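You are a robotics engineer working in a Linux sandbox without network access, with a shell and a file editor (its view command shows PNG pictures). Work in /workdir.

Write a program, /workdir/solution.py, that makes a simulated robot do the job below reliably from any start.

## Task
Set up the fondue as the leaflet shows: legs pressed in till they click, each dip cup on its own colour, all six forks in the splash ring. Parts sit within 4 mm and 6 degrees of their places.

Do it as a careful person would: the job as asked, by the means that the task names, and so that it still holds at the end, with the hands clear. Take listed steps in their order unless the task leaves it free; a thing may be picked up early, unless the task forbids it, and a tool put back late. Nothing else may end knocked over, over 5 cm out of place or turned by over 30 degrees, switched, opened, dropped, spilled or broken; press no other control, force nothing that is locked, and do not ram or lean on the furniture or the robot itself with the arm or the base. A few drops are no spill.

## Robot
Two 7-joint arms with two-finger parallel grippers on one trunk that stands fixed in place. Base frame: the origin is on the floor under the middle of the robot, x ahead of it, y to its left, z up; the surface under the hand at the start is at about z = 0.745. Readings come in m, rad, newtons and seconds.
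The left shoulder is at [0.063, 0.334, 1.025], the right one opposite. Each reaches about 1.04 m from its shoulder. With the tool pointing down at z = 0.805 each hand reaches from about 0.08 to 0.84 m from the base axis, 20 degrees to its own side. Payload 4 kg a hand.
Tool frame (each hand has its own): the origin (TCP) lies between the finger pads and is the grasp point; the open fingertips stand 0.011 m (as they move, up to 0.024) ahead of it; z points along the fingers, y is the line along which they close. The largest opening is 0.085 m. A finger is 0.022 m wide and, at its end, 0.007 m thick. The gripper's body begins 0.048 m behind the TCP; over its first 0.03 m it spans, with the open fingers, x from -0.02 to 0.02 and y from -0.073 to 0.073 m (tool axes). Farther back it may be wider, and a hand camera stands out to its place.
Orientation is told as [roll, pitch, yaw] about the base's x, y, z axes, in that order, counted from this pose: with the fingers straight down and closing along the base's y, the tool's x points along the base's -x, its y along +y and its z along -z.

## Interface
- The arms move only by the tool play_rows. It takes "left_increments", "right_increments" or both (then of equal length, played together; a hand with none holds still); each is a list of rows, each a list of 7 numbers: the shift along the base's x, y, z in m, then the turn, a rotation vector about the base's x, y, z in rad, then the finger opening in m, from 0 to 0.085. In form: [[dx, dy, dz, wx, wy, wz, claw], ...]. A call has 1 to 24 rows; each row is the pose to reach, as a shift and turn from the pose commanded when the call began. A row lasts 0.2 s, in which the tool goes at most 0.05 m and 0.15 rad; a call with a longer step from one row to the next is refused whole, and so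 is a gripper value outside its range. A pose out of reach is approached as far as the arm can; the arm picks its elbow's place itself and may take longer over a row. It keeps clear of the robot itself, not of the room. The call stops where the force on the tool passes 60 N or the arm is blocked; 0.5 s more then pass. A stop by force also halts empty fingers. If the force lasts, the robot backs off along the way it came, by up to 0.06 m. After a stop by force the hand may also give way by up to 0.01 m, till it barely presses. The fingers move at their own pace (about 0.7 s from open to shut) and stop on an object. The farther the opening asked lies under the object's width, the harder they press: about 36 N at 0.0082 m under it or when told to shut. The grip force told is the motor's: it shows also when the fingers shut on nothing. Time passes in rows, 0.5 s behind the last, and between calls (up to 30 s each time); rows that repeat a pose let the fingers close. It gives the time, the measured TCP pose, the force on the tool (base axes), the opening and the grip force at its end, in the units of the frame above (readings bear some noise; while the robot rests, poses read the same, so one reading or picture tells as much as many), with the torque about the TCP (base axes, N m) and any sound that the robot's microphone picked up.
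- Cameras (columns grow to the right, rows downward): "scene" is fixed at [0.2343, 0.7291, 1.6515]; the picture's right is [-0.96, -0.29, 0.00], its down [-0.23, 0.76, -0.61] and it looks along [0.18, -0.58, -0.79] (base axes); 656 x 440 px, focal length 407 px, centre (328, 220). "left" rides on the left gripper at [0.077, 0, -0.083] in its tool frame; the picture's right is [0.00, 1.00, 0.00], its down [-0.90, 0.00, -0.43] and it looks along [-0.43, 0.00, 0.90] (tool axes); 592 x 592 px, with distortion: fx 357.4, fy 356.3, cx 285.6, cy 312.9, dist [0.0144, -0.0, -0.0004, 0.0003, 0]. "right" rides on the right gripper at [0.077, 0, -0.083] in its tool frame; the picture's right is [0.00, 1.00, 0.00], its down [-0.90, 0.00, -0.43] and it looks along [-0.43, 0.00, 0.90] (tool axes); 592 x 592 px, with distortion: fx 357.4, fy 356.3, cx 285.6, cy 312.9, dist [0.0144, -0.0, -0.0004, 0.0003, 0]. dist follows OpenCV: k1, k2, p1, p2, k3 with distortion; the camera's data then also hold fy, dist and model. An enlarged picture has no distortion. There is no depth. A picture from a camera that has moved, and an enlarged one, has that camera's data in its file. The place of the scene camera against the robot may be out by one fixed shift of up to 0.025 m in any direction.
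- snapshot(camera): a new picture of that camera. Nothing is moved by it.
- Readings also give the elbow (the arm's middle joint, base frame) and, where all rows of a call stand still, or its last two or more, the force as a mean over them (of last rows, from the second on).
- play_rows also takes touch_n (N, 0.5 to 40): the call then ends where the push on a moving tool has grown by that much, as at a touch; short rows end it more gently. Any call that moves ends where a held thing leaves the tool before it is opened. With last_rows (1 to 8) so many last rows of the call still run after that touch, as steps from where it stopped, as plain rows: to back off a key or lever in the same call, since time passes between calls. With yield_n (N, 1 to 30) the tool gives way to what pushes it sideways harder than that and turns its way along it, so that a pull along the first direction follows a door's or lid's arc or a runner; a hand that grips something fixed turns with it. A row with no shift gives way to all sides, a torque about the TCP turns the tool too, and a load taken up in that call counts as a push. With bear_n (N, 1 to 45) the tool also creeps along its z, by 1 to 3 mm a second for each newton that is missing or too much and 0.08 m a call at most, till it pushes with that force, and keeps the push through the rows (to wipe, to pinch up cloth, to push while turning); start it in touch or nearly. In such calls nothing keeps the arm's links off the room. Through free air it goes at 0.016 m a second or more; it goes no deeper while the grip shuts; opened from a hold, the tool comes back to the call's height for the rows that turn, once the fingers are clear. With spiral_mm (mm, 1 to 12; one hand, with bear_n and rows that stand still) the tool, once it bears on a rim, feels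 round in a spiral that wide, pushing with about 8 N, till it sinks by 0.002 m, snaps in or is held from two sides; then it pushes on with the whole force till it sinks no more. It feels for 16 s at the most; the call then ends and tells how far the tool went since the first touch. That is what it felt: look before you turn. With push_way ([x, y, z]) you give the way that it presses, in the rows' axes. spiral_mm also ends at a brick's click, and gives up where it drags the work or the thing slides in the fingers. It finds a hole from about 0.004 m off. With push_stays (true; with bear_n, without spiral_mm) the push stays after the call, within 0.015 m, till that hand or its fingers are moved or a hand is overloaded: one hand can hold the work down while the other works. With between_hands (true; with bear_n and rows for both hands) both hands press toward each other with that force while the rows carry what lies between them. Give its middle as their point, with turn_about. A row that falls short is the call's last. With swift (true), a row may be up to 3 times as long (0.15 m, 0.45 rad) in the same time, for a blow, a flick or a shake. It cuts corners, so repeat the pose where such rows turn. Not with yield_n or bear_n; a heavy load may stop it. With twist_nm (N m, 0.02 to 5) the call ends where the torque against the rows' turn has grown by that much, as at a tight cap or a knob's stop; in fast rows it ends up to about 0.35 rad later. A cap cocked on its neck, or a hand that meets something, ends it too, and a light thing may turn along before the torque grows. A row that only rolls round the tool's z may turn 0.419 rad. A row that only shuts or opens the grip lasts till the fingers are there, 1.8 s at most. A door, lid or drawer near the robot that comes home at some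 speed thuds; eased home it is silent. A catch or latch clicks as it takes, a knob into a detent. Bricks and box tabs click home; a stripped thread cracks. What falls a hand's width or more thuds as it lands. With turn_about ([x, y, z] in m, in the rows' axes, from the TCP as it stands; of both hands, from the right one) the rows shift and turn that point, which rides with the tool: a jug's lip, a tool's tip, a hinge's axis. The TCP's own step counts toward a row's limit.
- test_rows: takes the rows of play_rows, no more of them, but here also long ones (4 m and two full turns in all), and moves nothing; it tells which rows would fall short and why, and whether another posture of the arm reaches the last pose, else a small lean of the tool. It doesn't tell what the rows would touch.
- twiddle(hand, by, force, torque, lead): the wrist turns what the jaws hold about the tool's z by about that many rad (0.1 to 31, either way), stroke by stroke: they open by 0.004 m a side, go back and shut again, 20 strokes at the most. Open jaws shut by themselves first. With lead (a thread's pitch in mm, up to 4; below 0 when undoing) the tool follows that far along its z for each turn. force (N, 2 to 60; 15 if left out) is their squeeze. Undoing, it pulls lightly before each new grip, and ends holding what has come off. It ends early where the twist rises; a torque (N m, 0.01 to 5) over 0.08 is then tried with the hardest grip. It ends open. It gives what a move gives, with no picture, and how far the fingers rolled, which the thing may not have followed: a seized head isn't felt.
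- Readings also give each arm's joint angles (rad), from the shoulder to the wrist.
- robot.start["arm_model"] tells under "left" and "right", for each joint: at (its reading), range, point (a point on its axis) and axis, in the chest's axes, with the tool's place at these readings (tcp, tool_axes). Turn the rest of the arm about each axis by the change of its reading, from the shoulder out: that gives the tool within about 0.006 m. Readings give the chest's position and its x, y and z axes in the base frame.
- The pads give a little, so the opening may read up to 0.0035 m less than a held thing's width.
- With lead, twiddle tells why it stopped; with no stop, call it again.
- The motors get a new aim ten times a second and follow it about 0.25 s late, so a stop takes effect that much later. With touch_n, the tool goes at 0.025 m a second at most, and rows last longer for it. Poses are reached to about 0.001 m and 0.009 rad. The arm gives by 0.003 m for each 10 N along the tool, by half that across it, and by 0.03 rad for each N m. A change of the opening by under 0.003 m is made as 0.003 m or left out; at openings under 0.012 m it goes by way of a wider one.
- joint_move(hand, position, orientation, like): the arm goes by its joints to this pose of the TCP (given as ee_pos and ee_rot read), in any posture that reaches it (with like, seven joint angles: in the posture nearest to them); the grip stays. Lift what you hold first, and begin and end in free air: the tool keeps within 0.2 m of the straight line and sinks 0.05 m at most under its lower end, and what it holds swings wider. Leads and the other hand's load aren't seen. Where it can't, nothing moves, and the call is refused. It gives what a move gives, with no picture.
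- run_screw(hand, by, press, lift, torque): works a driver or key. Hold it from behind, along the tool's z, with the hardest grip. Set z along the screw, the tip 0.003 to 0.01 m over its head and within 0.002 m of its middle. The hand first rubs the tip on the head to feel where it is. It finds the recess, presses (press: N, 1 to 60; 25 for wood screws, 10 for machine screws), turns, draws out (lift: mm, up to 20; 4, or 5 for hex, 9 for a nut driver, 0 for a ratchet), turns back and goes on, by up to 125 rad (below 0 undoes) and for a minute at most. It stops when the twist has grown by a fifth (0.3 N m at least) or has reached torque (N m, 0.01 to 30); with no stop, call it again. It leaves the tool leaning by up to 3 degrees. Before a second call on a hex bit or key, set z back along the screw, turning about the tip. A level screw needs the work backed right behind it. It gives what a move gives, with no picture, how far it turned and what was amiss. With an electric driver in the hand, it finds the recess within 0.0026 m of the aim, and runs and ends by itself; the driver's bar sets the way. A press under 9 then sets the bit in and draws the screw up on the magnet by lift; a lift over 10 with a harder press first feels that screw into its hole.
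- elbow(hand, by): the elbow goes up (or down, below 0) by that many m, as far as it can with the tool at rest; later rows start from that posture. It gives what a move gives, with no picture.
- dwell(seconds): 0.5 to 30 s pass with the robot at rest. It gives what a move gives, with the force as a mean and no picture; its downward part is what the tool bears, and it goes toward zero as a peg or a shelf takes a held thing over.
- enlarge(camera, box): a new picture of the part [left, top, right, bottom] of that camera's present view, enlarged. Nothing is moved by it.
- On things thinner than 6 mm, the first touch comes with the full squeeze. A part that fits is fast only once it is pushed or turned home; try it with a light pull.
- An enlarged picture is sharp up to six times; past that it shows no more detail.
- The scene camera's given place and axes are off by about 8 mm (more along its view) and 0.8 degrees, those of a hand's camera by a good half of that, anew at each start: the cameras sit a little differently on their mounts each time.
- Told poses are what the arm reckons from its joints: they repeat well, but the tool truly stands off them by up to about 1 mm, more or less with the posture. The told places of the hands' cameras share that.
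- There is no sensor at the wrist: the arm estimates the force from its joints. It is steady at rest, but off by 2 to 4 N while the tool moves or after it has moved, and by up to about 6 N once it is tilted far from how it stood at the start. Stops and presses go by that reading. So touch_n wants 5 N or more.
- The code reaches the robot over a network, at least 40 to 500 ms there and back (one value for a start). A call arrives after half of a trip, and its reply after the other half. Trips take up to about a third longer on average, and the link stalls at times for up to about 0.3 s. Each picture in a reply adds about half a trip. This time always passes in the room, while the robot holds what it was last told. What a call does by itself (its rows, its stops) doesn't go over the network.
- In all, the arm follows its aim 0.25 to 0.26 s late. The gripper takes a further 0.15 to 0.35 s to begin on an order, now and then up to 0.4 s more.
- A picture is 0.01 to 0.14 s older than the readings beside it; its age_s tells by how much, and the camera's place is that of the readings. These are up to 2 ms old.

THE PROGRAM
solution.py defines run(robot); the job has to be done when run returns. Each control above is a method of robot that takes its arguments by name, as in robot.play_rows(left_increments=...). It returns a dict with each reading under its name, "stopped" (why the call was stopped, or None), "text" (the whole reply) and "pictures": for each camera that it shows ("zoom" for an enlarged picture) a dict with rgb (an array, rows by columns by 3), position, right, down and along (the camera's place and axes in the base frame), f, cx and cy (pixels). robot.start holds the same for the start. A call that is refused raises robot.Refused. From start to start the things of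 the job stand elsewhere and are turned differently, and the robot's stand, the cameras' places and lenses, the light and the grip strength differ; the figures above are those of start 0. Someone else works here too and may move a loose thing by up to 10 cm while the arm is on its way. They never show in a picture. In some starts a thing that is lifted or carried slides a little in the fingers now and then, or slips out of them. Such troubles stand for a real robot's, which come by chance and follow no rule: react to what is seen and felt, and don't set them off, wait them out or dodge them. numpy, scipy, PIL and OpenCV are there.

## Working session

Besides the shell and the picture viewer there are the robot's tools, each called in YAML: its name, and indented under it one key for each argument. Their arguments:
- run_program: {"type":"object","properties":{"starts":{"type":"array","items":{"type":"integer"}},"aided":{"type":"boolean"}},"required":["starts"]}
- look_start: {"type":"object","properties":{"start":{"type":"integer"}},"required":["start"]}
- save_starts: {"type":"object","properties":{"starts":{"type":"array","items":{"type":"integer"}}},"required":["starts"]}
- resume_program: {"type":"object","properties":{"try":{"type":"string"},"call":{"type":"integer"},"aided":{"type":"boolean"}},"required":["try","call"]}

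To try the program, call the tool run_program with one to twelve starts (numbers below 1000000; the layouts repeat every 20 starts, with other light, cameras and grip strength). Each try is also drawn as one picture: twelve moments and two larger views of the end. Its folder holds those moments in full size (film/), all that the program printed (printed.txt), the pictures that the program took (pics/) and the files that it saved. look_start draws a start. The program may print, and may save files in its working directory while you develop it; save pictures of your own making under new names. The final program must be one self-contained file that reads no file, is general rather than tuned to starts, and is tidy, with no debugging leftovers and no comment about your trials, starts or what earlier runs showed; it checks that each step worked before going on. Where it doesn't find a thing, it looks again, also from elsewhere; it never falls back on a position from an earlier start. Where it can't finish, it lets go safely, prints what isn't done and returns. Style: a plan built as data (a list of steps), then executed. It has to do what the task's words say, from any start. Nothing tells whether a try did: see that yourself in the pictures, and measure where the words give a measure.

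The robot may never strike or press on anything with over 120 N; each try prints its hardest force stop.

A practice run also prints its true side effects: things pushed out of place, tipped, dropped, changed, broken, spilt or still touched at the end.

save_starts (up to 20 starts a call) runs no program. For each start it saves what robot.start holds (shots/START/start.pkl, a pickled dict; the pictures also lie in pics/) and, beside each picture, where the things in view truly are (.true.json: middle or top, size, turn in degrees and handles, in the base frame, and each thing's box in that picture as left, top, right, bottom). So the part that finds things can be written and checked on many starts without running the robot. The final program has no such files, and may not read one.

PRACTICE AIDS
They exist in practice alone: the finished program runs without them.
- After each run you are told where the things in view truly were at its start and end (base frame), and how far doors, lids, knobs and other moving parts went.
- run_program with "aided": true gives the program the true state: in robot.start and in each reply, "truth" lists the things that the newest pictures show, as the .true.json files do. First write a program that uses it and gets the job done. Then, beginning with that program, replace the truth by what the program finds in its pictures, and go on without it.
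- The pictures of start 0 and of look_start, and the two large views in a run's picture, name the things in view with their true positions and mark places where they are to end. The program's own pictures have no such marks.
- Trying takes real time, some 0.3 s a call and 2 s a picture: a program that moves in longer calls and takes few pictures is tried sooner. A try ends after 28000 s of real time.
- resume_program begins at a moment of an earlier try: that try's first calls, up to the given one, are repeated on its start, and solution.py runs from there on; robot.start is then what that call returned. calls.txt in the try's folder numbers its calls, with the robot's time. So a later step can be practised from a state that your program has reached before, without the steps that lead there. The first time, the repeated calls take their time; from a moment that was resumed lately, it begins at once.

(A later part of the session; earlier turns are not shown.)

```bash
cd /workdir && cat dev/p3_see.py dev/p4_arm.py
```

```text
# ---------------------------------------------------------------- seeing

FULL = 10000
FAINT_MARKS = 0.1


class View:
    """A picture from a hand's camera, with the pose of that hand."""

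    def __init__(self, picture, tool, mount, opening):
        self.picture, self.tool, self.camera = picture, tool, tool @ mount
        self.focal = np.array([picture["f"], picture.get("fy", picture["f"])])
        self.centre = np.array([picture["cx"], picture["cy"]])
        image = picture["rgb"].astype(np.float32)
        self.size = image.shape[1::-1]
        if "dist" in picture:
            lens = np.array([[self.focal[0], 0, self.centre[0]], [0, self.focal[1], self.centre[1]], [0, 0, 1]])
            maps = cv2.initUndistortRectifyMap(lens, np.asarray(picture["dist"]), None, lens, self.size, cv2.CV_32FC1)
            image = cv2.remap(image, *maps, cv2.INTER_CUBIC, borderMode=cv2.BORDER_REPLICATE)
        self.image = cv2.GaussianBlur(image, (0, 0), 0.7)
        self.faint = 2.0 + 0.035 * float(np.percentile(self.image, 70))
        self.clear = np.ones(image.shape[:2], np.uint8)
        self.hide([carry(tool, block) for block in finger_blocks(opening)])

    def project(self, points, pose=np.eye(4)):
        seen = carry(inverse(self.camera) @ pose, points)
        return self.centre + self.focal * seen[..., :2] / np.maximum(seen[..., 2:], 0.01)

    def pixel_size(self, point):
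        return max(carry(inverse(self.camera), point)[2], 0.05) / self.focal[0]

    def hull(self, block):
        return cv2.convexHull(np.clip(self.project(block), -9999, 9999).astype(np.int32))

    def hide(self, blocks):
        """Leave out what lies behind these convex blocks."""
        self.slopes = {}
        for hull in map(self.hull, blocks):
            cv2.fillConvexPoly(self.clear, hull, 0)
            cv2.polylines(self.clear, [hull], True, 0, 7)

    def without(self, blocks):
        view = copy(self)
        view.clear = self.clear.copy()
        view.hide(blocks)
        return view

    @staticmethod
    def sample(image, pixels):
        return cv2.remap(image, pixels.astype(np.float32), None, cv2.INTER_LINEAR)

    def shows(self, pixels):
        return self.sample(self.clear, pixels.reshape(1, -1, 2)).reshape(pixels.shape[:-1]) > 0

    def colours(self, points):
        """The colours at those of the points that are in sight."""
        pixels = self.project(points).reshape(-1, 2)
        return self.sample(self.image, pixels[None])[0][self.shows(pixels)]

    def slope(self, blur):
        """The edges' direction as a doubled angle, near FULL in length where they are plain, and the mask."""
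        if blur not in self.slopes:
            smooth = cv2.GaussianBlur(self.image, (0, 0), blur)
            scale = 2.5 * np.hypot(blur, 1) / 8
            dx, dy = (cv2.Sobel(smooth, cv2.CV_32F, *order, scale=scale) for order in ((1, 0), (0, 1)))
            xx, yy, xy = (dx * dx).mean(2), (dy * dy).mean(2), (dx * dy).mean(2)
            weight = self.clear / (xx + yy + (2 * self.faint) ** 2)
            self.slopes[blur] = (FULL * np.dstack([(yy - xx) * weight, -2 * xy * weight, self.clear])).astype(np.int16)
        return self.slopes[blur]

    def match(self, shape, poses, slack, density=0.5):
        """How well the shape's edges lie on edges of the picture, and how much of it shows, at each pose."""
        poses = (inverse(self.camera) @ poses).astype(np.float32)
        depth = np.clip(np.median(poses[:, 2, 3]), 0.08, 0.6)
        slope = self.slope(2 ** (np.clip(round(1.5 * np.log2(slack * self.focal[0] / depth)), -1, 6) / 1.5))
        score, share = np.zeros((2, len(poses)))
        for first in range(0, len(poses), 2000):
            chunk = slice(first, first + 2000)
            axes, origins = poses[chunk, :3, :3].transpose(0, 2, 1), poses[chunk, None, :3, 3]
            points, ways = shape.outline(-(origins @ poses[chunk, :3, :3])[:, 0], density)
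            points, ways = points.astype(np.float32) @ axes + origins, ways.astype(np.float32) @ axes
            rays = points[..., :2] / np.maximum(points[..., 2:], 0.01)
            du, dv = np.moveaxis(ways[..., :2] - rays * ways[..., 2:], -1, 0)
            found = self.sample(slope, self.centre + self.focal * rays)
            agree = (found[..., 0] * (du * du - dv * dv) + found[..., 1] * 2 * du * dv) / (du * du + dv * dv + 1e-9)
            score[chunk], share[chunk] = agree.mean(1), (found[..., 2] * (du != 0)).mean(1)
        return score / FULL, share / FULL

    def edges(self, shape, pose, reach):
        """Look for an edge across each point of the shape's outline, within reach (m) of it.

        Gives the points in sight, the edges' pixels and normals, and which of them are plain.
        """
        points, ways = (part[0] for part in shape.outline(carry(inverse(pose), self.camera[:3, 3])))
        pixels = self.project(points, pose)
        along = unit(self.project(points + 1e-4 * ways, pose) - pixels)
        across = along[:, ::-1] * (1, -1)
        span = np.ceil(2 * max(1.0, reach / self.pixel_size(carry(pose, points.mean(0))))) / 2
        steps = np.arange(-span - 1, span + 1.1, 0.5)
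        line = pixels[:, None] + across[:, None] * steps[:, None]
        profile = np.mean([self.sample(self.image, line + side * along[:, None]) for side in (-1.2, 0, 1.2)], 0)
        change = np.sqrt(np.mean((profile[:, 2:] - profile[:, :-2]) ** 2, 2))
        before, middle, after = change[:, :-2], change[:, 1:-1], change[:, 2:]
        peaks = middle * (middle >= before) * (middle >= after) / (1 + (steps[2:-2] / span) ** 2)
        rows, best = np.arange(len(points)), peaks.argmax(1)
        before, middle, after = before[rows, best], middle[rows, best], after[rows, best]
        offset = steps[best + 2] + 0.25 * (before - after) / np.minimum(before - 2 * middle + after, -1e-6)
        plain = (peaks[rows, best] > 0) & (middle > 0.3 * self.faint)
        shown = self.shows(line[:, [0, -1]]).all(1) & ways.any(1)
        return points[shown], (pixels + across * offset[:, None])[shown], across[shown], plain[shown]


def matches(views, shape, poses, slack, density=0.5):
    """The mean agreement over all that the views show of the shape, at each pose."""
    score, share = np.sum([view.match(shape, poses, slack, density) for view in views], 0)
    return score / np.maximum(share, 0.6)


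def adjust(views, shape, pose_at, spread, reaches):
    """Find the numbers x that lay the shape, at pose_at(x), on the edges in the views.

    spread tells how far from zero each number is expected to lie. Gives x and the share of
    the outline in sight that lies on an edge.
    """
    x, spread = np.zeros(len(spread)), np.asarray(spread, float)
    for reach in reaches:
        pose = pose_at(x)
        sights = [(view, *view.edges(shape, pose, reach)) for view in views]
        if sum(plain.sum() for *_, plain in sights) < 12:
            return x, 0.0
        fine = np.concatenate([np.full(plain.sum(), max(0.35, 0.25 * reach / view.pixel_size(pose[:3, 3])))
                               for view, *_, plain in sights])

        def misses(x):
            pose = pose_at(x)
            return np.concatenate([((view.project(points, pose) - found) * across).sum(1)[plain]
                                   for view, points, found, across, plain in sights]) / fine

        start, miss = x, misses(x)
        slopes = np.array([(misses(x + 1e-5 * step) - miss) * 1e5 for step in np.eye(len(x))]).T * spread
        for _ in range(6):
            weighted = slopes.T * 0.25 / (1 + (miss + slopes @ ((x - start) / spread)) ** 2)
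            x = start - spread * np.linalg.solve(weighted @ slopes + np.eye(len(x)), weighted @ miss + start / spread)
    return x, float((np.abs(misses(x)) < 2).sum() / max(sum(len(plain) for *_, plain in sights), 30))


def fit(views, shape, pose, spread, pivot=None, reaches=(1.2 * MM, 0.7 * MM, 0.4 * MM, 0.4 * MM)):
    """Refine a pose by shifts and turns in the pivot frame. Gives it with its support."""
    pivot = frame(pose[:3, 3]) if pivot is None else pivot
    change, support = adjust(views, shape, lambda x: nudge(pose, x, pivot), spread, reaches)
    return nudge(pose, change, pivot), support


def better_fit(views, shape, expected, found, *limits):
    """The fit that starts from the expected pose, unless the one from the found pose is plainly better."""
    first, second = (fit(views, shape, start, *limits) for start in (expected, found))
    return second if second[1] > first[1] + 0.05 else first


def variants(pose, pivot, spans, steps):
    """The pose nudged by every point of a grid: plus and minus spans, in steps."""
    ticks = [step * np.arange(-round(span / step), round(span / step) + 1) for span, step in zip(spans, steps)]
    changes = np.stack(np.meshgrid(*ticks, indexing="ij"), -1).reshape(-1, 6)
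    moves = np.tile(np.eye(4), (len(changes), 1, 1))
    moves[:, :3, :3], moves[:, :3, 3] = turn(changes[:, 3:]), changes[:, :3]
    return pivot @ moves @ (inverse(pivot) @ pose)


def best_near(views, shape, pose, spans, steps, pivot=None):
    poses = variants(pose, frame(pose[:3, 3]) if pivot is None else pivot, spans, steps)
    scores = matches(views, shape, poses, 0.6 * steps[0])
    return poses[scores.argmax()], scores.max()


def slide_to(views, shape, pose, span, step):
    return best_near(views, shape, pose, (span, span, 0, 0, 0, 0), (step, step, 1, 1, 1, 1))


def turn_to(views, kind, pose, span, slack):
    """The pose turned so that its marks fit best; unchanged if no turn is plainly better."""
    marks = kind.shape.marks
    turned, score = best_near(views, marks, pose, (0, 0, 0, 0, 0, span), (slack, 1, 1, 1, 1, slack / kind.radius))
    return turned if score > max(FAINT_MARKS, matches(views, marks, pose[None], 0.6 * slack)[0] + 0.03) else pose


def likely_places(views, shape, box, level, count):
    """The upright poses in the box (x0, x1, y0, y1) where a round shape matches best."""
    step = 3 * MM
    x, y = np.meshgrid(np.arange(box[0], box[1], step), np.arange(box[2], box[3], step), indexing="ij")
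    poses = np.tile(upright(0, 0, level), (x.size, 1, 1))
    poses[:, 0, 3], poses[:, 1, 3] = x.ravel(), y.ravel()
    score, share = np.zeros((2, x.size))
    middle = shape.outline(UP)[0].mean((0, 1))
    for view in views:
        places = poses[:, :3, 3] + middle
        pixels = view.project(places)
        steep = unit(view.camera[:3, 3] - places)[:, 2] > 0.55
        near = steep & (np.abs(pixels - np.divide(view.size, 2)) < np.multiply(view.size, 0.52)).all(1)
        if near.any():
            more, shown = view.match(shape, poses[near], 0.5 * step, 0.3)
            score[near] += more
            share[near] += shown
    score = (score / (share + 0.3)).reshape(x.shape)
    peaks = np.flatnonzero((score == maximum_filter(score, 9)) & (score > 0.1))
    return poses[peaks[np.argsort(-score.ravel()[peaks])[:count]]]


# ---------------------------------------------------------------- the arms

UPPER_ARM, FOREARM, WRIST = 0.4208, 0.3143, 0.3095
EASY_JOINTS = np.array([(-2.0, 2.0), (-0.7, 1.8), (-1, 1), (0.3, 2.48), (-1.9, 1.9), (0.15, 1.98), (-2.8, 2.9)])
HALF_TURN = np.diag([-1.0, -1.0, 1.0])


def spin_and_bend(spin, bend):
    cs, ss, cb, sb = np.cos(spin), np.sin(spin), np.cos(bend), np.sin(bend)
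    return np.array([[cs * cb, -ss, cs * sb], [ss * cb, cs, ss * sb], [-sb, 0, cb]])


class Arm:
    """One arm with its gripper and camera. side is 1 for the left one and -1 for the right."""

    def __init__(self, robot, readings, name, side):
        self.robot, self.readings, self.name, self.side = robot, readings, name, side
        self.shoulder = np.array([0.06, 0.33 * side, 1.025])
        self.error = np.zeros(3)  # how far the tool stands from where the arm reckons it to be
        self.aim, self.opening, self.mount = self.pose, WIDEST, CAMERA

    @property
    def pose(self):
        axes = Rotation.from_euler("xyz", self.readings[self.name + "_ee_rot"]).as_matrix()
        return frame(self.readings[self.name + "_ee_pos"] + self.error, axes @ FINGERS_DOWN)

    @property
    def width(self):
        return self.readings[self.name + "_gripper_width"]

    @property
    def stopped(self):
        return bool(self.readings["stopped"])

    @property
    def heard_click(self):
        return "snap" in self.readings["text"]

    def posture(self, pose):
        """The joint angles that reach the pose with the elbow straight up, clear of the wall."""
        x, y, z = pose[:3, 3] - WRIST * pose[:3, 2] - self.shoulder
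        heading = np.arctan2(y, x)
        bend = (x * x + y * y + z * z - UPPER_ARM ** 2 - FOREARM ** 2) / (2 * UPPER_ARM * FOREARM)
        elbow = np.arccos(np.clip(bend, -1, 1))
        lift = np.arctan2(np.hypot(x, y), z) - np.arctan2(FOREARM * np.sin(elbow), UPPER_ARM + FOREARM * np.cos(elbow))
        wrist = spin_and_bend(heading, lift + elbow).T @ pose[:3, :3] @ HALF_TURN
        return np.array([-self.side * heading, lift, 0, elbow, self.side * np.arctan2(wrist[1, 2], wrist[0, 2]),
                         np.arccos(np.clip(wrist[2, 2], -1, 1)), self.side * np.arctan2(wrist[2, 1], -wrist[2, 0])])

    def tool_at(self, joints):
        upper = spin_and_bend(-self.side * joints[0], joints[1])
        fore = upper @ spin_and_bend(0, joints[3])
        axes = fore @ spin_and_bend(self.side * joints[4], joints[5]) @ spin_and_bend(self.side * joints[6] + np.pi, 0)
        return frame(self.shoulder + UPPER_ARM * upper[:, 2] + FOREARM * fore[:, 2] + WRIST * axes[:, 2], axes)

    def ease(self, pose):
        """How far (rad) the joints stay from their limits at the pose; below 0 if it is out of reach."""
        joints = self.posture(pose)
        return min((joints - EASY_JOINTS[:, 0]).min(), (EASY_JOINTS[:, 1] - joints).min())

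    def within_reach(self, pose):
        """The pose, moved level toward or away from the shoulder till the arm reaches it."""
        outward = unit((pose[:3, 3] - self.shoulder) * (1, 1, 0))
        for shift in sorted(np.arange(-0.3, 0.15, 0.01), key=abs):
            if self.ease(frame(shift * outward) @ pose) >= 0:
                return frame(shift * outward) @ pose
        return None

    def facing(self, x, y, z, twist=0.4, back=0.0):
        """A pose with the fingers down, turned by twist from the one whose camera looks along the arm."""
        heading = np.arctan2(y - self.shoulder[1], x - self.shoulder[0])
        return self.within_reach(frame((x, y, z), hand_axes(heading + self.side * twist)) @ frame((back, 0, 0)))

    def swing_path(self, start, goal):
        first, last = self.posture(start), self.posture(goal)
        return [self.tool_at(joints) for joints in np.linspace(first, last, 3 + int(np.abs(last - first).max() / 0.05))]

    def swing(self, goal, splits=2):
        """Go to the goal by the joints; in halves if that is refused, and at last in a straight line."""
        angles = Rotation.from_matrix(goal[:3, :3] @ FINGERS_DOWN).as_euler("xyz")
        try:
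            self.readings.update(self.robot.joint_move(
                hand=self.name, position=(goal[:3, 3] - self.error).tolist(), orientation=angles.tolist(),
                like=self.posture(goal).tolist()))
        except self.robot.Refused:
            halfway = self.tool_at((self.posture(self.aim) + self.posture(goal)) / 2)
            return all(self.swing(pose, splits - 1) for pose in (halfway, goal)) if splits else self.move(goal)
        return self.arrived(goal)

    def move(self, goal, step=0.04, **feel):
        """Go straight to the goal in rows of that length. Tells whether it got there."""
        shift, rotation = difference(goal, self.aim)
        count = int(np.ceil(max(np.linalg.norm(shift) / step, np.linalg.norm(rotation) / 0.1, 1)))
        for done in range(0, count, 24):
            rows = [[*(shift * row / count), *(rotation * row / count), self.opening]
                    for row in range(1, min(count - done, 24) + 1)]
            self.readings.update(self.robot.play_rows(**{self.name + "_increments": np.array(rows).tolist()}, **feel))
            if self.stopped:
                break
        return self.arrived(goal)

    def arrived(self, goal):
        there = not self.stopped and np.linalg.norm(self.pose[:3, 3] - goal[:3, 3]) < 4 * MM
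        self.aim = goal if there else self.pose
        return there

    def feel_in(self):
        """From a touch on the rim, feel round for the way in."""
        self.readings.update(self.robot.play_rows(**{self.name + "_increments": [[0, 0, 0, 0, 0, 0, self.opening]] * 4},
                                                  bear_n=10, spiral_mm=4, push_way=[0, 0, -1]))
        self.aim = self.pose

    def grip(self, opening):
        self.opening = min(opening, WIDEST)
        self.move(self.aim)

    def release(self, opening):
        """Open the fingers; the arm then stays where it is, however hard it pressed."""
        self.grip(opening)
        self.aim = self.pose

    def view_of(self, picture):
        """The hand's place is told best by the arm, its axes by the picture."""
        left, _, right = np.linalg.svd(np.array([picture["right"], picture["down"], picture["along"]]).T)
        return View(picture, frame(self.pose[:3, 3], left @ right @ CAMERA[:3, :3].T), self.mount, self.width)

    def look(self):
        return self.view_of(self.robot.snapshot(camera=self.name)["pictures"][self.name])

    def look_closely(self, view, points):
        """An enlarged view of the points, given the plain view from where the hand stands."""
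        pixels = np.clip(view.project(points), 0, view.size)
        side = int(np.clip(np.ptp(pixels, axis=0).max() + 24, 100, min(view.size)))
        corner = np.clip((pixels.min(0) + pixels.max(0) - side) / 2, 0, np.subtract(view.size, side)).astype(int)
        box = [*corner.tolist(), *(corner + side).tolist()]
        return self.view_of(self.robot.enlarge(camera=self.name, box=box)["pictures"]["zoom"])
```

```bash
cd /workdir && cat dev/p5_find.py dev/p5b_stray.py
```

```text
# ---------------------------------------------------------------- finding things

SURE = 0.35
AHEAD = (0.15, 0.85, -0.45, 0.55)
ON_TABLE = (3 * MM, 3 * MM, 1e-5, 1e-5, 1e-5, 0.03)
ANY_WAY = (4 * MM, 4 * MM, 6 * MM, 0.012, 0.012, 0.02)
TINTS = {"white": (-0.15, 0.27), "blue": (-0.45, 0.65), "yellow": (0.05, -0.55), "green": (-0.52, -0.14)}
WIDE_REACHES = (3 * MM, 2 * MM, 1.5 * MM, 1 * MM, 0.7 * MM, 0.5 * MM)

# An obstacle from above: a rectangle that is widened all round by the radius, and the height of its top.
Footprint = namedtuple("Footprint", "x y yaw half_length half_width radius top")


@dataclass(eq=False)
class Thing:
    kind: Kind
    pose: np.ndarray
    colour: str = ""
    sureness: float = 1.0

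    @property
    def sort(self):
        return self.kind, self.colour

    @property
    def middle(self):
        return (self.pose @ self.kind.middle)[:3, 3]

    @property
    def fallen(self):
        return tilt_of(self.pose) > 10 * DEG

    def blocks(self):
        return [carry(self.pose, block) for block in self.kind.blocks()]

    def blocks_before(self, points, eye):
        """Those of its blocks that stand between the eye and some of the points."""
        x, y, z = carry(inverse(self.pose), np.linspace(points, eye, 100)).transpose(2, 0, 1) / MM
        return [block for block, (cx, cy, radius, bottom, top) in zip(self.blocks(), self.kind.bulk)
                if ((np.hypot(x - cx, y - cy) < radius - 1.5) & (bottom + 1.5 < z) & (z < top - 1.5)).any()]

    def footprints(self):
        bearing, slant = np.arctan2(self.pose[1, 2], self.pose[0, 2]), np.sin(tilt_of(self.pose))
        for x, y, radius, bottom, top in MM * np.array(self.kind.bulk).reshape(-1, 5):
            ends = carry(self.pose, [(x, y, bottom), (x, y, top)])
            yield Footprint(*ends[:, :2].mean(0), bearing, slant * (top - bottom) / 2, 0, radius,
                            ends[:, 2].max() + slant * radius)


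def apparent_board(view, guess):
    """Where the board seems to stand in a view whose camera may sit some millimetres off."""
    pose, _ = best_near([view], BOARD.shape, guess, (15 * MM, 15 * MM, 12 * MM, 0, 0, 0.03),
                        (3 * MM, 3 * MM, 4 * MM, 1, 1, 0.015))
    return fit([view], BOARD.shape, pose, ANY_WAY, reaches=WIDE_REACHES)


def find_board(view):
    """The board's pose, from any two of its cup hollows; None if the view does not show it."""
    places = [pose[:2, 3] for pose in likely_places([view], HOLLOW, AHEAD, TABLE, 16)]
    guesses = []
    for (first, second), (seat, other) in product(permutations(places, 2), permutations(MM * np.array(CUP_SEATS), 2)):
        if abs(np.linalg.norm(second - first) / np.linalg.norm(other - seat) - 1) < 0.07:
            yaw = np.arctan2(*(second - first)[::-1]) - np.arctan2(*(other - seat)[::-1])
            guesses.append(upright(*(first + second) / 2, TABLE, yaw) @ upright(*-(seat + other) / 2, 0))
    if not guesses:
        return None
    best = guesses[matches([view], BOARD.shape, np.array(guesses), 3 * MM).argmax()]
    pose, support = apparent_board(view, best)
    ways_round = np.array([pose, pose @ upright(0, 0, 0, np.pi)])
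    pose = ways_round[matches([view], BOARD.shape, ways_round, 0.7 * MM, 1.0).argmax()]
    return upright(*pose[:2, 3], TABLE, yaw_of(pose)) if support > 0.5 else None


def calibrate(views, board):
    """The camera's true place on the hand and the board's pose, from views of the board."""
    outline = BOARD.shape.outline(UP, 0.3)[0][0]
    sights = []
    for view in views:
        pose, support = apparent_board(view, board)
        pixels = view.project(outline, pose)
        shown = view.shows(pixels)
        if support > 0.5 and shown.mean() > 0.3:
            sights.append((view, outline[shown], pixels[shown]))
    if len(sights) < 3:
        raise Failed("the board showed in too few views to calibrate the camera")
    spread = np.array([5 * MM, 5 * MM, 8 * MM, 0.01, 0.01, 0.01, 0.05, 0.05, 0.2])

    def solved(x):
        return CAMERA @ frame(x[:3], turn(x[3:6])), board @ upright(*x[6:8], 0, x[8])

    def misses(x):
        mount, pose = solved(x)
        return np.concatenate([x / spread] + [
            (view.project(points, view.camera @ inverse(view.tool @ mount) @ pose) - pixels).ravel() / 2
            for view, points, pixels in sights])

    return solved(least_squares(misses, np.zeros(9), x_scale=spread, loss="soft_l1").x)


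def find_leaflet(views, board):
    beyond = upright(board[0, 3] + 0.33, board[1, 3] + 0.02, TABLE)
    pose, _ = best_near(views, LEAFLET, beyond, (0.12, 0.15, 0, 0, 0, 0.1), (6 * MM, 10 * MM, 1, 1, 1, 0.025))
    return fit(views, LEAFLET, pose, ON_TABLE, reaches=(5 * MM, *WIDE_REACHES[:3]))[0]


def wood_round(place):
    return np.array([(*(place[:2] + spot), TABLE) for far in (0.05, 0.08, 0.11) for spot in around(24, far)])


def tint(views, pose, radius, height):
    """The colour on a circle (mm) against the wood round about: redness, blueness and lightness."""
    circle = carry(pose, MM * np.array([(x, y, height) for x, y in around(24, radius)]))
    samples = [(view.colours(circle), view.colours(wood_round(pose[:3, 3]))) for view in views]
    ratios = [np.log((np.median(own, 0) + 4) / (np.median(beside, 0) + 4))
              for own, beside in samples if len(own) > 12 and len(beside) > 24]
    red, green, blue = np.median(ratios, 0) if ratios else (0, 0, 0)
    return np.array([red - green, blue - green, green])


def colour_of(shade):
    return min(TINTS, key=lambda name: np.linalg.norm(shade[:2] - TINTS[name]))


def agreement(views, shape, pose, slack=0.5 * MM):
    """How well the edges in sight agree with the shape, and how many times over it is in sight."""
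    score, share = np.sum([view.match(shape, pose[None], slack, 1.0) for view in views], 0)[:, 0]
    return score / max(share, 0.05), share


def sureness_of(views, kind, pose, support):
    """From 0 to 1: how plainly the views show the part at this pose."""
    quality, share = agreement(views, kind.shape, pose)
    return (support + quality * min(1, share / 0.6)) / 2


def turned_so(views, kind, pose):
    """Whether the views show the part turned about its axis as the pose says."""
    return not kind.folds or matches(views, kind.shape.marks, pose[None], MM, 1.0)[0] > FAINT_MARKS


def locate(views, kind, pose, span, twist=0.0):
    """Find a standing part within span (m) and twist (rad) of a pose. Gives its pose and how sure that is."""
    step = max(span / 6, 0.5 * MM)
    pose, _ = slide_to(views, kind.shape.round if twist > 0.2 else kind.shape, pose, span, step)
    if kind.folds and twist:
        pose = turn_to(views, kind, pose, min(twist, np.pi / kind.folds), MM)
    pose, support = fit(views, kind.shape, pose, ON_TABLE[:5] + (0.03 if kind.folds else 1e-5,))
    return pose, sureness_of(views, kind, pose, support)


def recognise(views, wanted, box, known):
    """The wanted parts (how many of each sort) that stand in the box, apart from the known things."""
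    guesses = []
    for kind, count in Counter(kind for kind, _ in wanted.elements()).items():
        for pose in likely_places(views, kind.shape.round, box, TABLE + kind.level * MM, count + 8):
            seeing = [view for view in views if view.match(kind.shape, pose[None], MM)[1][0] > 0.3]
            if seeing:
                pose, sureness = locate(seeing, kind, pose, 3 * MM, np.pi)
                sureness *= 1 if len(seeing) > 1 else 0.65
                shade = tint(seeing, pose, *kind.skin)
                if sureness > SURE and turned_so(seeing, kind, pose) and (shade[2] < -0.6 or not kind.dark):
                    guesses.append(Thing(kind, pose, colour_of(shade) if kind is CUP else "", sureness))
    found = []
    for thing in sorted(guesses, key=lambda thing: -thing.sureness):
        apart = all(gap(thing.pose, other.pose) > thing.kind.core + other.kind.core - 4 * MM for other in found + known)
        if apart and sum(other.sort == thing.sort for other in found) < wanted[thing.sort]:
            found.append(thing)
    return found


# ---------------------------------------------------------------- finding a part that has fallen

# The search for its pose narrows in rounds: slack (mm), poses kept, tries round each.
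SEARCH_ROUNDS = ((3, 320, 80), (2.5, 80, 80), (2, 24, 150), (1.5, 12, 250), (1, 8, 400), (0.7, 4, 500))


def painted(view, sort, wood):
    """A mask of the pixels that have the colour of this sort of part, given points on the bare wood."""
    kind, colour = sort
    bare = view.colours(wood)
    if not len(bare):
        return np.zeros_like(view.clear)
    red, green, blue = np.moveaxis(np.log((view.image.clip(0) + 4) / (np.median(bare, 0) + 4)), 2, 0)
    tints = {**TINTS, "wood": (0, 0)}
    nearest = np.argmin([np.hypot(red - green - a, blue - green - b) for a, b in tints.values()], 0)
    named = {name: nearest == index for index, name in enumerate(tints)}
    black = (named["wood"] | named["white"]) & (green < -0.75)
    return view.clear * (black if kind.dark else named[colour or "white"] & ~black)


def coloured_places(views, sort, box, count):
    """The points over the box (x0, x1, y0, y1) where the views agree on a lump of the part's colour and size."""
    step, size = 4 * MM, min(sort[0].core, 0.02)
    grid = np.moveaxis(np.mgrid[box[0]:box[1]:step, box[2]:box[3]:step, TABLE - step:TABLE + 0.125:step], 0, -1)
    seen, hits = np.zeros((2, *grid.shape[:3]), np.float32)
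    for view in views:
        mask = painted(view, sort, grid[::5, ::5, 1])
        for level in range(2, grid.shape[2]):
            pixels = view.project(grid[:, :, level])
            seen[:, :, level] += view.sample(view.clear, pixels)
            hits[:, :, level] += view.sample(mask, pixels)
    solid = (hits / (seen + 0.7)) ** 3
    score = gaussian_filter(solid, 0.6 * size / step) - gaussian_filter(solid, 1.5 * size / step)
    peaks = np.flatnonzero(score == maximum_filter(score, 15))
    return list(grid.reshape(-1, 3)[peaks[np.argsort(-score.ravel()[peaks])[:count]]])


def tipped(kind, middle, yaw, tilt):
    """The part's pose with its middle at that point, tilted toward the yaw."""
    return upright(*middle, yaw) @ frame(axes=turn((0, tilt, 0))) @ inverse(kind.middle)


def lowest(kind, poses):
    """The height of the part's lowest point."""
    slant = np.hypot(poses[..., 0, 2], poses[..., 1, 2])
    levels = [z * poses[..., 2, 2] - radius * slant for _, _, z, radius, _ in kind.all_round.circles]
    return poses[..., 2, 3] + MM * np.min(levels, 0)


def evidence(views, masks, kind, poses, slack):
    """How much speaks for each pose: edges where the part has them, and its colour in between."""
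    _, _, radius, bottom, top = kind.bulk[0]
    body = MM * np.array([(x, y, z) for z in np.linspace(bottom + 4, top - 4, 5) for x, y in around(4, 0.7 * radius, z)])
    body = body @ poses[:, :3, :3].transpose(0, 2, 1) + poses[:, None, :3, 3]
    total = np.zeros(len(poses))
    for view, mask in zip(views, masks):
        score, share = view.match(kind.all_round, poses, slack, 0.35)
        pixels = view.project(body)
        coloured = view.sample(mask, pixels) - 0.6 * view.sample(view.clear, pixels)
        total += score - 0.25 * share + 0.4 * coloured.mean(1)
    return total


def contrast(views, masks, kind, pose):
    """How much more of the part's colour lies within its outline than just round it."""
    margin = 0.15 * kind.core / MM
    total = seen = 0.0
    for view, mask in zip(views, masks):
        outer, inner = (view.hull(carry(pose, kind.blocks(extra)[0])) for extra in (margin + 5, -margin))
        zones = cv2.fillConvexPoly(cv2.fillConvexPoly(np.zeros_like(mask), outer, 1), inner, 2) * view.clear
        share = min(1, (zones == 2).sum() / max(cv2.contourArea(inner), 1))
        if share > 0.1 and (zones == 1).any():
            total += share * (mask[zones == 2].mean() - mask[zones == 1].mean())
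            seen += share
    return max(total, 0) / max(seen, 1.5)


def however_it_lies(views, sort, place):
    """The part of this sort in the pose that best explains what the views show round a place."""
    kind, colour = sort
    views = [view for view in views if view.shows(view.project(place + 0.03 * np.array([*np.eye(3), *-np.eye(3)]))).any()]
    masks = [painted(view, sort, wood_round(place)) for view in views]
    middle, lever = kind.middle, max(kind.core, np.ptp(kind.bulk[0][3:]) / 2 * MM)
    end_over_end = middle @ frame(axes=turn((np.pi, 0, 0))) @ inverse(middle)
    random = np.random.default_rng(0)
    poses = np.array([tipped(kind, place, yaw * DEG, tilt * DEG)
                      for tilt in (0, 30, 60, 83, 90, 120, 150, 180) for yaw in range(0, 360, 9)])
    for number, (slack, keep, count) in enumerate(SEARCH_ROUNDS):
        if number == 3:
            poses = np.vstack([poses[:keep // 2], poses[:keep // 2] @ end_over_end])
        spread = slack * MM * (1 if number else 2.5) * np.array([1, 1, np.sqrt(lever / kind.core)])
        jolts = np.tile(np.eye(4), (count, 1, 1))
        jolts[1:, :3, :3] = turn(random.normal(0, 0.6 * slack * MM / lever, (count - 1, 3)))
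        jolts[1:, :3, 3] = random.normal(0, spread, (count - 1, 3))
        tries = poses[:keep, None] @ middle @ jolts @ inverse(middle)
        tries[..., 2, 3] += np.maximum(0, TABLE - lowest(kind, tries))
        scores = evidence(views, masks, kind, tries.reshape(-1, 4, 4), slack * MM).reshape(keep, count)
        poses = tries[np.arange(keep), scores.argmax(1)][np.argsort(-scores.max(1))]
    pose, support = fit(views, kind.all_round, poses[0], (2 * MM, 2 * MM, 2 * MM, 0.05, 0.05, 1e-5), poses[0] @ middle)
    pose = tipped(kind, (pose @ middle)[:3, 3], np.arctan2(pose[1, 2], pose[0, 2]), tilt_of(pose))
    return Thing(kind, pose, colour, np.sqrt(support * contrast(views, masks, kind, pose)))
```

```bash
cd /workdir && cat dev/p6_room.py
```

```text
# ---------------------------------------------------------------- the plan

@dataclass(frozen=True)
class Step:
    """Put one part in its seat. Lengths are in mm."""
    name: str
    kind: Kind
    host: str                 # the part that takes it
    level: float              # height of its foot above the table
    spots: tuple = ((0, 0),)  # where it may go, in the host's frame
    yaw: float = 0.0          # how it is turned against the board
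    colour: str = ""
    clicks: bool = False

    @property
    def sort(self):
        return self.kind, self.colour


PLAN = [
    Step("burner cup", BURNER, "board", 8),
    Step("flame regulator", REGULATOR, "burner cup", 35),
    *[Step(f"leg {number}", LEG, "board", 8, tuple(LEG_SEATS), clicks=True) for number in (1, 2, 3)],
    *[Step(f"{colour} dip cup", CUP, "board", 8, tuple(CUP_SEATS), colour=colour) for colour in TINTS],
    Step("pot ring", POT_RING, "board", 76.7),
    Step("pot", POT, "pot ring", 81.8, yaw=20 * DEG),
    Step("splash ring", SPLASH_RING, "pot", 159.9),
    *[Step(f"fork {number}", FORK, "splash ring", 98.5, tuple(SLEEVES)) for number in range(1, 7)],
]


# ---------------------------------------------------------------- ways to hold a part

@dataclass
class Grasp:
    pose: np.ndarray  # of the tool in the part's frame
    width: float      # of the part between the pads
    opening: float    # of the fingers before and after
    cost: float = 0.0

    @property
    def hand(self):
        return hand_points(self.opening)


@dataclass
class Move:
    """A part, who takes it and how, and where it is set down."""
    cost: float = np.inf
    thing: Thing = None
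    arm: Arm = None
    grasp: Grasp = None
    goal: np.ndarray = None
    to_seat: bool = False


def hover_height(kind):
    return kind.entry * MM + 0.025


def look_height(kind):
    return kind.top - kind.grip[0] * MM + 0.04


def lift_height(kind):
    return max(kind.top + 0.02, 0.06)


def tool_on(contact, axes, width, depth):
    """The tool's pose with its fingertips that deep past the contact point."""
    return frame(contact - axes[:, 2] * (fingertip(width) - depth), axes)


def usual_grasps(kind):
    """The grasps from above on a standing part, with the pads on its grip."""
    grasps, width = [], kind.width * MM
    bearings = DEG * np.array(kind.bearings if kind.folds else [0])
    for lean, bearing, flip in product(DEG * np.array([0, 10, -10, 20, -20, 30]), bearings, (1, -1) if kind.wall else (1,)):
        contact = MM * np.array([kind.wall * np.cos(bearing), kind.wall * np.sin(bearing), np.mean(kind.grip)])
        depth = (np.ptp(kind.grip) / 2 * MM - 0.011 * abs(np.sin(lean))) / np.cos(lean)
        tool = tool_on(contact, hand_axes(bearing + flip * np.pi / 2, lean), width, depth)
        handle_out_of_sight = 1 - np.cos(yaw_of(tool)) if kind.folds == 1 else 0
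        grasps.append(Grasp(tool, width, width + 0.02, abs(lean) * (8 if kind.wall else 2.5) + handle_out_of_sight))
    return grasps


def rescue_grasps(kind, holds):
    """The grasps across a round part's axis from any direction, for one that has fallen or is hemmed in."""
    grasps = []
    for (rank, (level, width)), lean, depth, slack in product(
            enumerate(MM * np.array(holds)), DEG * np.arange(0, 360, 15), MM * np.array([9, 5, 1, -3.5]), (7 * MM, 3 * MM)):
        bite = depth * abs(np.sin(lean)) + 0.011 * abs(np.cos(lean))
        if bite > 4 * MM:
            tool = tool_on(level * UP, hand_axes(0, lean), width, depth)
            cost = 0.5 * rank + 150 * (9 * MM - depth) + 400 * (7 * MM - slack)
            grasps.append(Grasp(tool, width, max(width, kind.width * MM) + 2 * slack, cost))
    return grasps


def end_grasps(kind):
    """The grasps by both ends, for a leg that lies too close to something for a finger to get between."""
    grasps = []
    for way, lean, aside in product((1, -1), DEG * np.array([0, 15, -15]), MM * np.array([0, 5, -5])):
        axes = turn((0, np.pi / 2, 0)) @ hand_axes(way * np.pi / 2, lean)
        tool = tool_on(np.array([0, aside, kind.top / 2]), axes, kind.top, 4.5 * MM - 0.011 * abs(np.sin(lean)))
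        grasps.append(Grasp(tool, kind.top, WIDEST, 3 + 200 * abs(aside)))
    return grasps


# ---------------------------------------------------------------- what stands where

WALL_BESIDE_BOARD = 0.58
TRUNK_FRONT = 0.12
REACH_ACROSS = 0.27  # how far past the board's middle a hand stays clear of the other arm
AT_SEAT = 0.02
FAR_TURNED = 4 * DEG


class Room:
    """The board with what has been put on it, the loose parts and what else is in the way."""

    def __init__(self, board):
        self.board = Thing(BOARD, board)
        self.placed = {"board": self.board}
        self.loose, self.holders, self.seat_colours = [], [], {}
        x, self.middle = board[:2, 3]
        self.wall = self.middle - WALL_BESIDE_BOARD
        self.table = (x - 0.24, x + 0.46, self.wall, self.middle + 0.64)
        self.leaflet = upright(x + 0.27, self.middle, TABLE)

    @property
    def things(self):
        return [*self.placed.values(), *self.loose]

    def known_blocks(self):
        """Convex blocks round the leaflet and the parts that are accounted for."""
        leaflet = [(x, y, z) for x, z in ((0.006, 0.01), (0.155, 0.27), (0.17, 0.01)) for y in (-0.215, 0.215)]
        return [block for thing in self.things for block in thing.blocks()] + [carry(self.leaflet, leaflet)]

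    def move_board(self, pose):
        change = pose @ inverse(self.board.pose)
        for thing in self.placed.values():
            thing.pose = change @ thing.pose

    def seat(self, step, spot):
        host = self.placed[step.host].pose
        facing = yaw_of(host if any(spot) else self.board.pose)
        return upright(*host[:2, 3], TABLE, facing) @ upright(*MM * np.array([*spot, step.level]), step.yaw)

    def seats(self, step):
        return [self.seat(step, spot) for spot in step.spots if self.seat_colours.get(spot, "") == step.colour]

    def seat_near(self, step, pose):
        return min(self.seats(step), key=lambda seat: gap(seat, pose))

    def free_seats(self, step):
        taken = [other.pose for other in self.placed.values() if other.kind is step.kind]
        return [seat for seat in self.seats(step) if all(gap(seat, pose) > AT_SEAT for pose in taken)]

    def seats_for(self, step, thing):
        """The free seat that the thing is in already, then the farthest, so that the way to the others stays open."""
        return sorted(self.free_seats(step), key=lambda seat: (gap(seat, thing.pose) > AT_SEAT, -gap(seat, thing.pose)))

    def sits_right(self, step, thing):
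        """Whether the thing is well within the task's limits of one of the step's seats."""
        kind, seat = thing.kind, self.seat_near(step, thing.pose)
        off = np.linalg.norm(carry(thing.pose - seat, (0, 0, kind.top / 2)))
        turned = abs(wrap(yaw_of(thing.pose) - yaw_of(seat), 2 * np.pi / kind.folds)) if kind.folds else 0
        return off < kind.leeway * MM and max(turned, tilt_of(thing.pose)) < FAR_TURNED

    def settle(self, step, thing):
        self.loose.remove(thing)
        self.placed[step.name] = thing

    def missing(self):
        """How many parts of each sort are still needed and not accounted for."""
        needed = Counter(step.sort for step in PLAN if step.name not in self.placed)
        return needed - Counter(thing.sort for thing in self.loose)

    def note_holders(self):
        """Legs and forks that stand in a row tell where their rack and their block are."""
        for thing, other in permutations(self.loose, 2):
            in_row = thing.kind is other.kind and 0.04 < gap(thing.pose, other.pose) < 0.055
            if in_row and thing.kind.holder and not self.in_holder(thing):
                dx, dy, _ = other.middle - thing.middle
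                top = TABLE + thing.kind.holder * MM
                self.holders.append(Footprint(*thing.pose[:2, 3], np.arctan2(dy, dx), 0.023, 0.023, 0.002, top))

    def in_holder(self, thing):
        return any(np.linalg.norm(thing.pose[:2, 3] - holder[:2]) < 4 * MM for holder in self.holders)

    def obstacles(self, but=None):
        board = Footprint(*self.board.pose[:2, 3], yaw_of(self.board.pose), 0.148, 0.086, 0.012, TABLE + BOARD_TOP * MM)
        parts = [footprint for thing in self.things if thing is not but for footprint in thing.footprints()]
        return np.array([board, *self.holders, *parts])

    def clearances(self, points, obstacles):
        """How far each point stays from the obstacles, the leaflet, the wall and the robot's trunk."""
        x, y, yaw, half_length, half_width, radius, top = obstacles.T
        dx, dy, cos, sin = points[:, :1] - x, points[:, 1:2] - y, np.cos(yaw), np.sin(yaw)
        along, across = np.abs(dx * cos + dy * sin) - half_length, np.abs(dy * cos - dx * sin) - half_width
        beside = np.where(np.minimum(along, across) > 0, np.hypot(along, across), np.maximum(along, across)) - radius
        x, y, z = carry(inverse(self.leaflet), points).T
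        leaflet = np.max([z * np.sin(30 * DEG) - x * np.cos(30 * DEG), np.abs(y) - 0.215, z - 0.27], 0)
        return np.min([np.maximum(beside, points[:, 2:] - top).min(1, initial=1.0), leaflet,
                       points[:, 1] - self.wall, points[:, 0] - TRUNK_FRONT], 0)

    def clearance(self, points, obstacles):
        return self.clearances(points, obstacles).min()

    def within_side(self, arm, points):
        return (arm.side * (self.middle - points[..., 1])).max() < REACH_ACROSS

    def awkwardness(self, arm, tool, rise, hand, obstacles):
        """The cost of coming down from rise above to this pose; infinite if it cannot be done."""
        points = carry(tool, hand)
        if tool[2, 2] > -0.45 or abs(tool[2, 1]) > 0.3 or points[:, 2].min() < TABLE + MM:
            return np.inf
        ease = min(arm.ease(tool), arm.ease(raised(tool, rise)))
        if ease < 0 or not self.within_side(arm, carry(tool, [(0, 0, 0), (0, 0, -WRIST)])):
            return np.inf
        room = self.clearance(points, obstacles[obstacles[:, -1] > points[:, 2].min() - 0.7 * MM])
        if room < 0.7 * MM:
            return np.inf
        crossing = max(0, -arm.side * tool[1, 3] - 0.1)
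        roll = abs(arm.posture(tool)[6] - arm.posture(arm.aim)[6])
        return (8 * max(0, 1 - room / 0.02) ** 2 + 1.5 * max(0, 1 - ease / 0.3) ** 2 + 12 * crossing + 0.25 * roll
                + 15 * abs(tool[2, 1]) + 6 * max(0, tool[2, 2] + 0.7))

    def best_goal(self, arm, kind, grasp, goals, obstacles):
        """The handiest of the goals (each a cost and a pose) for a part that is held so, with its whole cost."""
        best = np.inf, None
        for cost, goal in goals:
            if cost < best[0]:
                cost += self.awkwardness(arm, goal @ grasp.pose, hover_height(kind), grasp.hand, obstacles)
                best = (cost, goal) if cost < best[0] else best
        return best

    def best_move(self, arms, thing, grasps, rolls, goals, obstacles, tried=()):
        """The cheapest move to one of the goals, unlike the tried ones. Each grasp may be turned by the rolls."""
        picks = []
        for (index, grasp), roll, arm in product(enumerate(grasps), rolls, arms):
            tool = thing.pose @ roll @ grasp.pose
            if tool[2, 2] < 0 and abs(tool[2, 1]) < 0.3:
                cost = grasp.cost + self.awkwardness(arm, tool, lift_height(thing.kind), grasp.hand, obstacles)
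                cost += sum(2 * max(0, 1 - np.abs(tool - before).max()) for used, before in tried if used is arm)
                picks.append((cost, index, arm, roll))
        best, ends = Move(), {}
        for cost, index, arm, roll in sorted(picks, key=lambda pick: pick[0]):
            if cost >= best.cost:
                break
            grasp = grasps[index]
            if (index, arm) not in ends:
                ends[index, arm] = self.best_goal(arm, thing.kind, grasp, goals, obstacles)
            more, goal = ends[index, arm]
            if cost + more < best.cost:
                best = Move(cost + more, thing, arm, replace(grasp, pose=roll @ grasp.pose), goal @ inverse(roll))
        return best

    def move_to_seat(self, arms, thing, seats, obstacles, tried=()):
        """The best move straight into a seat. Of the parts that have fallen, only legs and forks can make it."""
        kind = thing.kind
        goals = [(20 * rank, seat @ turned) for rank, seat in enumerate(seats) for turned in turns(kind.folds or 24)]
        if thing.fallen:
            grasps = rescue_grasps(kind, kind.holds[:1]) if kind.holder else []
        else:
            grasps = usual_grasps(kind)
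        move = self.best_move(arms, thing, grasps, turns(1 if kind.folds else 24), goals, obstacles, tried)
        return replace(move, to_seat=True)

    def move_to_open(self, arms, thing, seats, obstacles, tried):
        """The best move to an open spot: to stand the part up there, or else to lay it ready for that."""
        kind = thing.kind
        grasps = rescue_grasps(kind, kind.holds) + (end_grasps(kind) if kind is LEG else [])

        def onward(thing, spot, tried=()):
            if kind.holder:
                return self.move_to_seat(arms, thing, seats, obstacles, tried)
            standing = [(0, upright(*spot, TABLE) @ turned) for turned in turns(12)]
            return self.best_move(arms, thing, grasps, turns(24), standing, obstacles, tried)

        for spot in self.open_spots(thing, obstacles):
            move = Move() if kind.holder else onward(thing, spot, tried)
            if move.cost == np.inf:
                lying = []
                for yaw in DEG * np.arange(0, 360, 45):
                    pose = tipped(kind, (*spot, 0), yaw, kind.lies_at * DEG)
                    pose = raised(pose, TABLE - lowest(kind, pose))
                    cost = onward(Thing(kind, pose), spot).cost
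                    lying += [(cost, pose @ turned) for turned in turns(2)]
                move = self.best_move(arms, thing, grasps, turns(24), lying, obstacles, tried)
            if move.cost < np.inf:
                return move
        return Move()

    def open_spots(self, thing, obstacles):
        """The three best places on the bare table: with room round them, in easy reach and near the thing."""
        near_edge = self.table[0] + 0.04
        x, y = np.mgrid[near_edge + 0.1:0.72:0.02, self.wall + 0.18:self.middle + 0.52:0.02]
        points = np.stack([x.ravel(), y.ravel(), np.full(x.size, TABLE)], 1)
        room = self.clearances(points, obstacles + Footprint(0, 0, 0, 0, 0, 0, top=1)).reshape(x.shape)
        score = np.minimum(room, 0.12) - 0.05 * np.hypot(x - thing.middle[0], y - thing.middle[1]) - 0.1 * abs(x - 0.48)
        peaks = np.flatnonzero((score == maximum_filter(score, 7)) & (room > thing.kind.radius + 0.03))
        return points[peaks[np.argsort(-score.ravel()[peaks])[:3]], :2]

    def route(self, arm, goal, points):
        """Two poses, above the hand and above the goal, between which the points pass over everything."""
        obstacles = self.obstacles()

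        def room(poses):
            return min(self.clearance(carry(pose, points), obstacles) for pose in poses)

        ends, routes = (arm.aim, goal), []
        for level in TABLE + np.arange(0.10, 0.36, 0.02):
            tops = [arm.within_reach(raised(end, max(0, level - carry(end, points)[:, 2].min()))) for end in ends]
            if all(top is not None for top in tops):
                spare = min(room(arm.swing_path(*tops)) - min(0.03, room(tops) if level > TABLE + 0.3 else 1), *[
                    room(np.linspace(end, top, 8)) - min(0.03, room([end])) + 2 * MM for end, top in zip(ends, tops)])
                if spare >= 0:
                    return tops
                routes.append((spare, tops))
        spare, tops = max(routes, key=lambda route: route[0], default=(-1, None))
        if spare < -0.02:
            raise Failed("there is no free way for the hand")
        return tops
```

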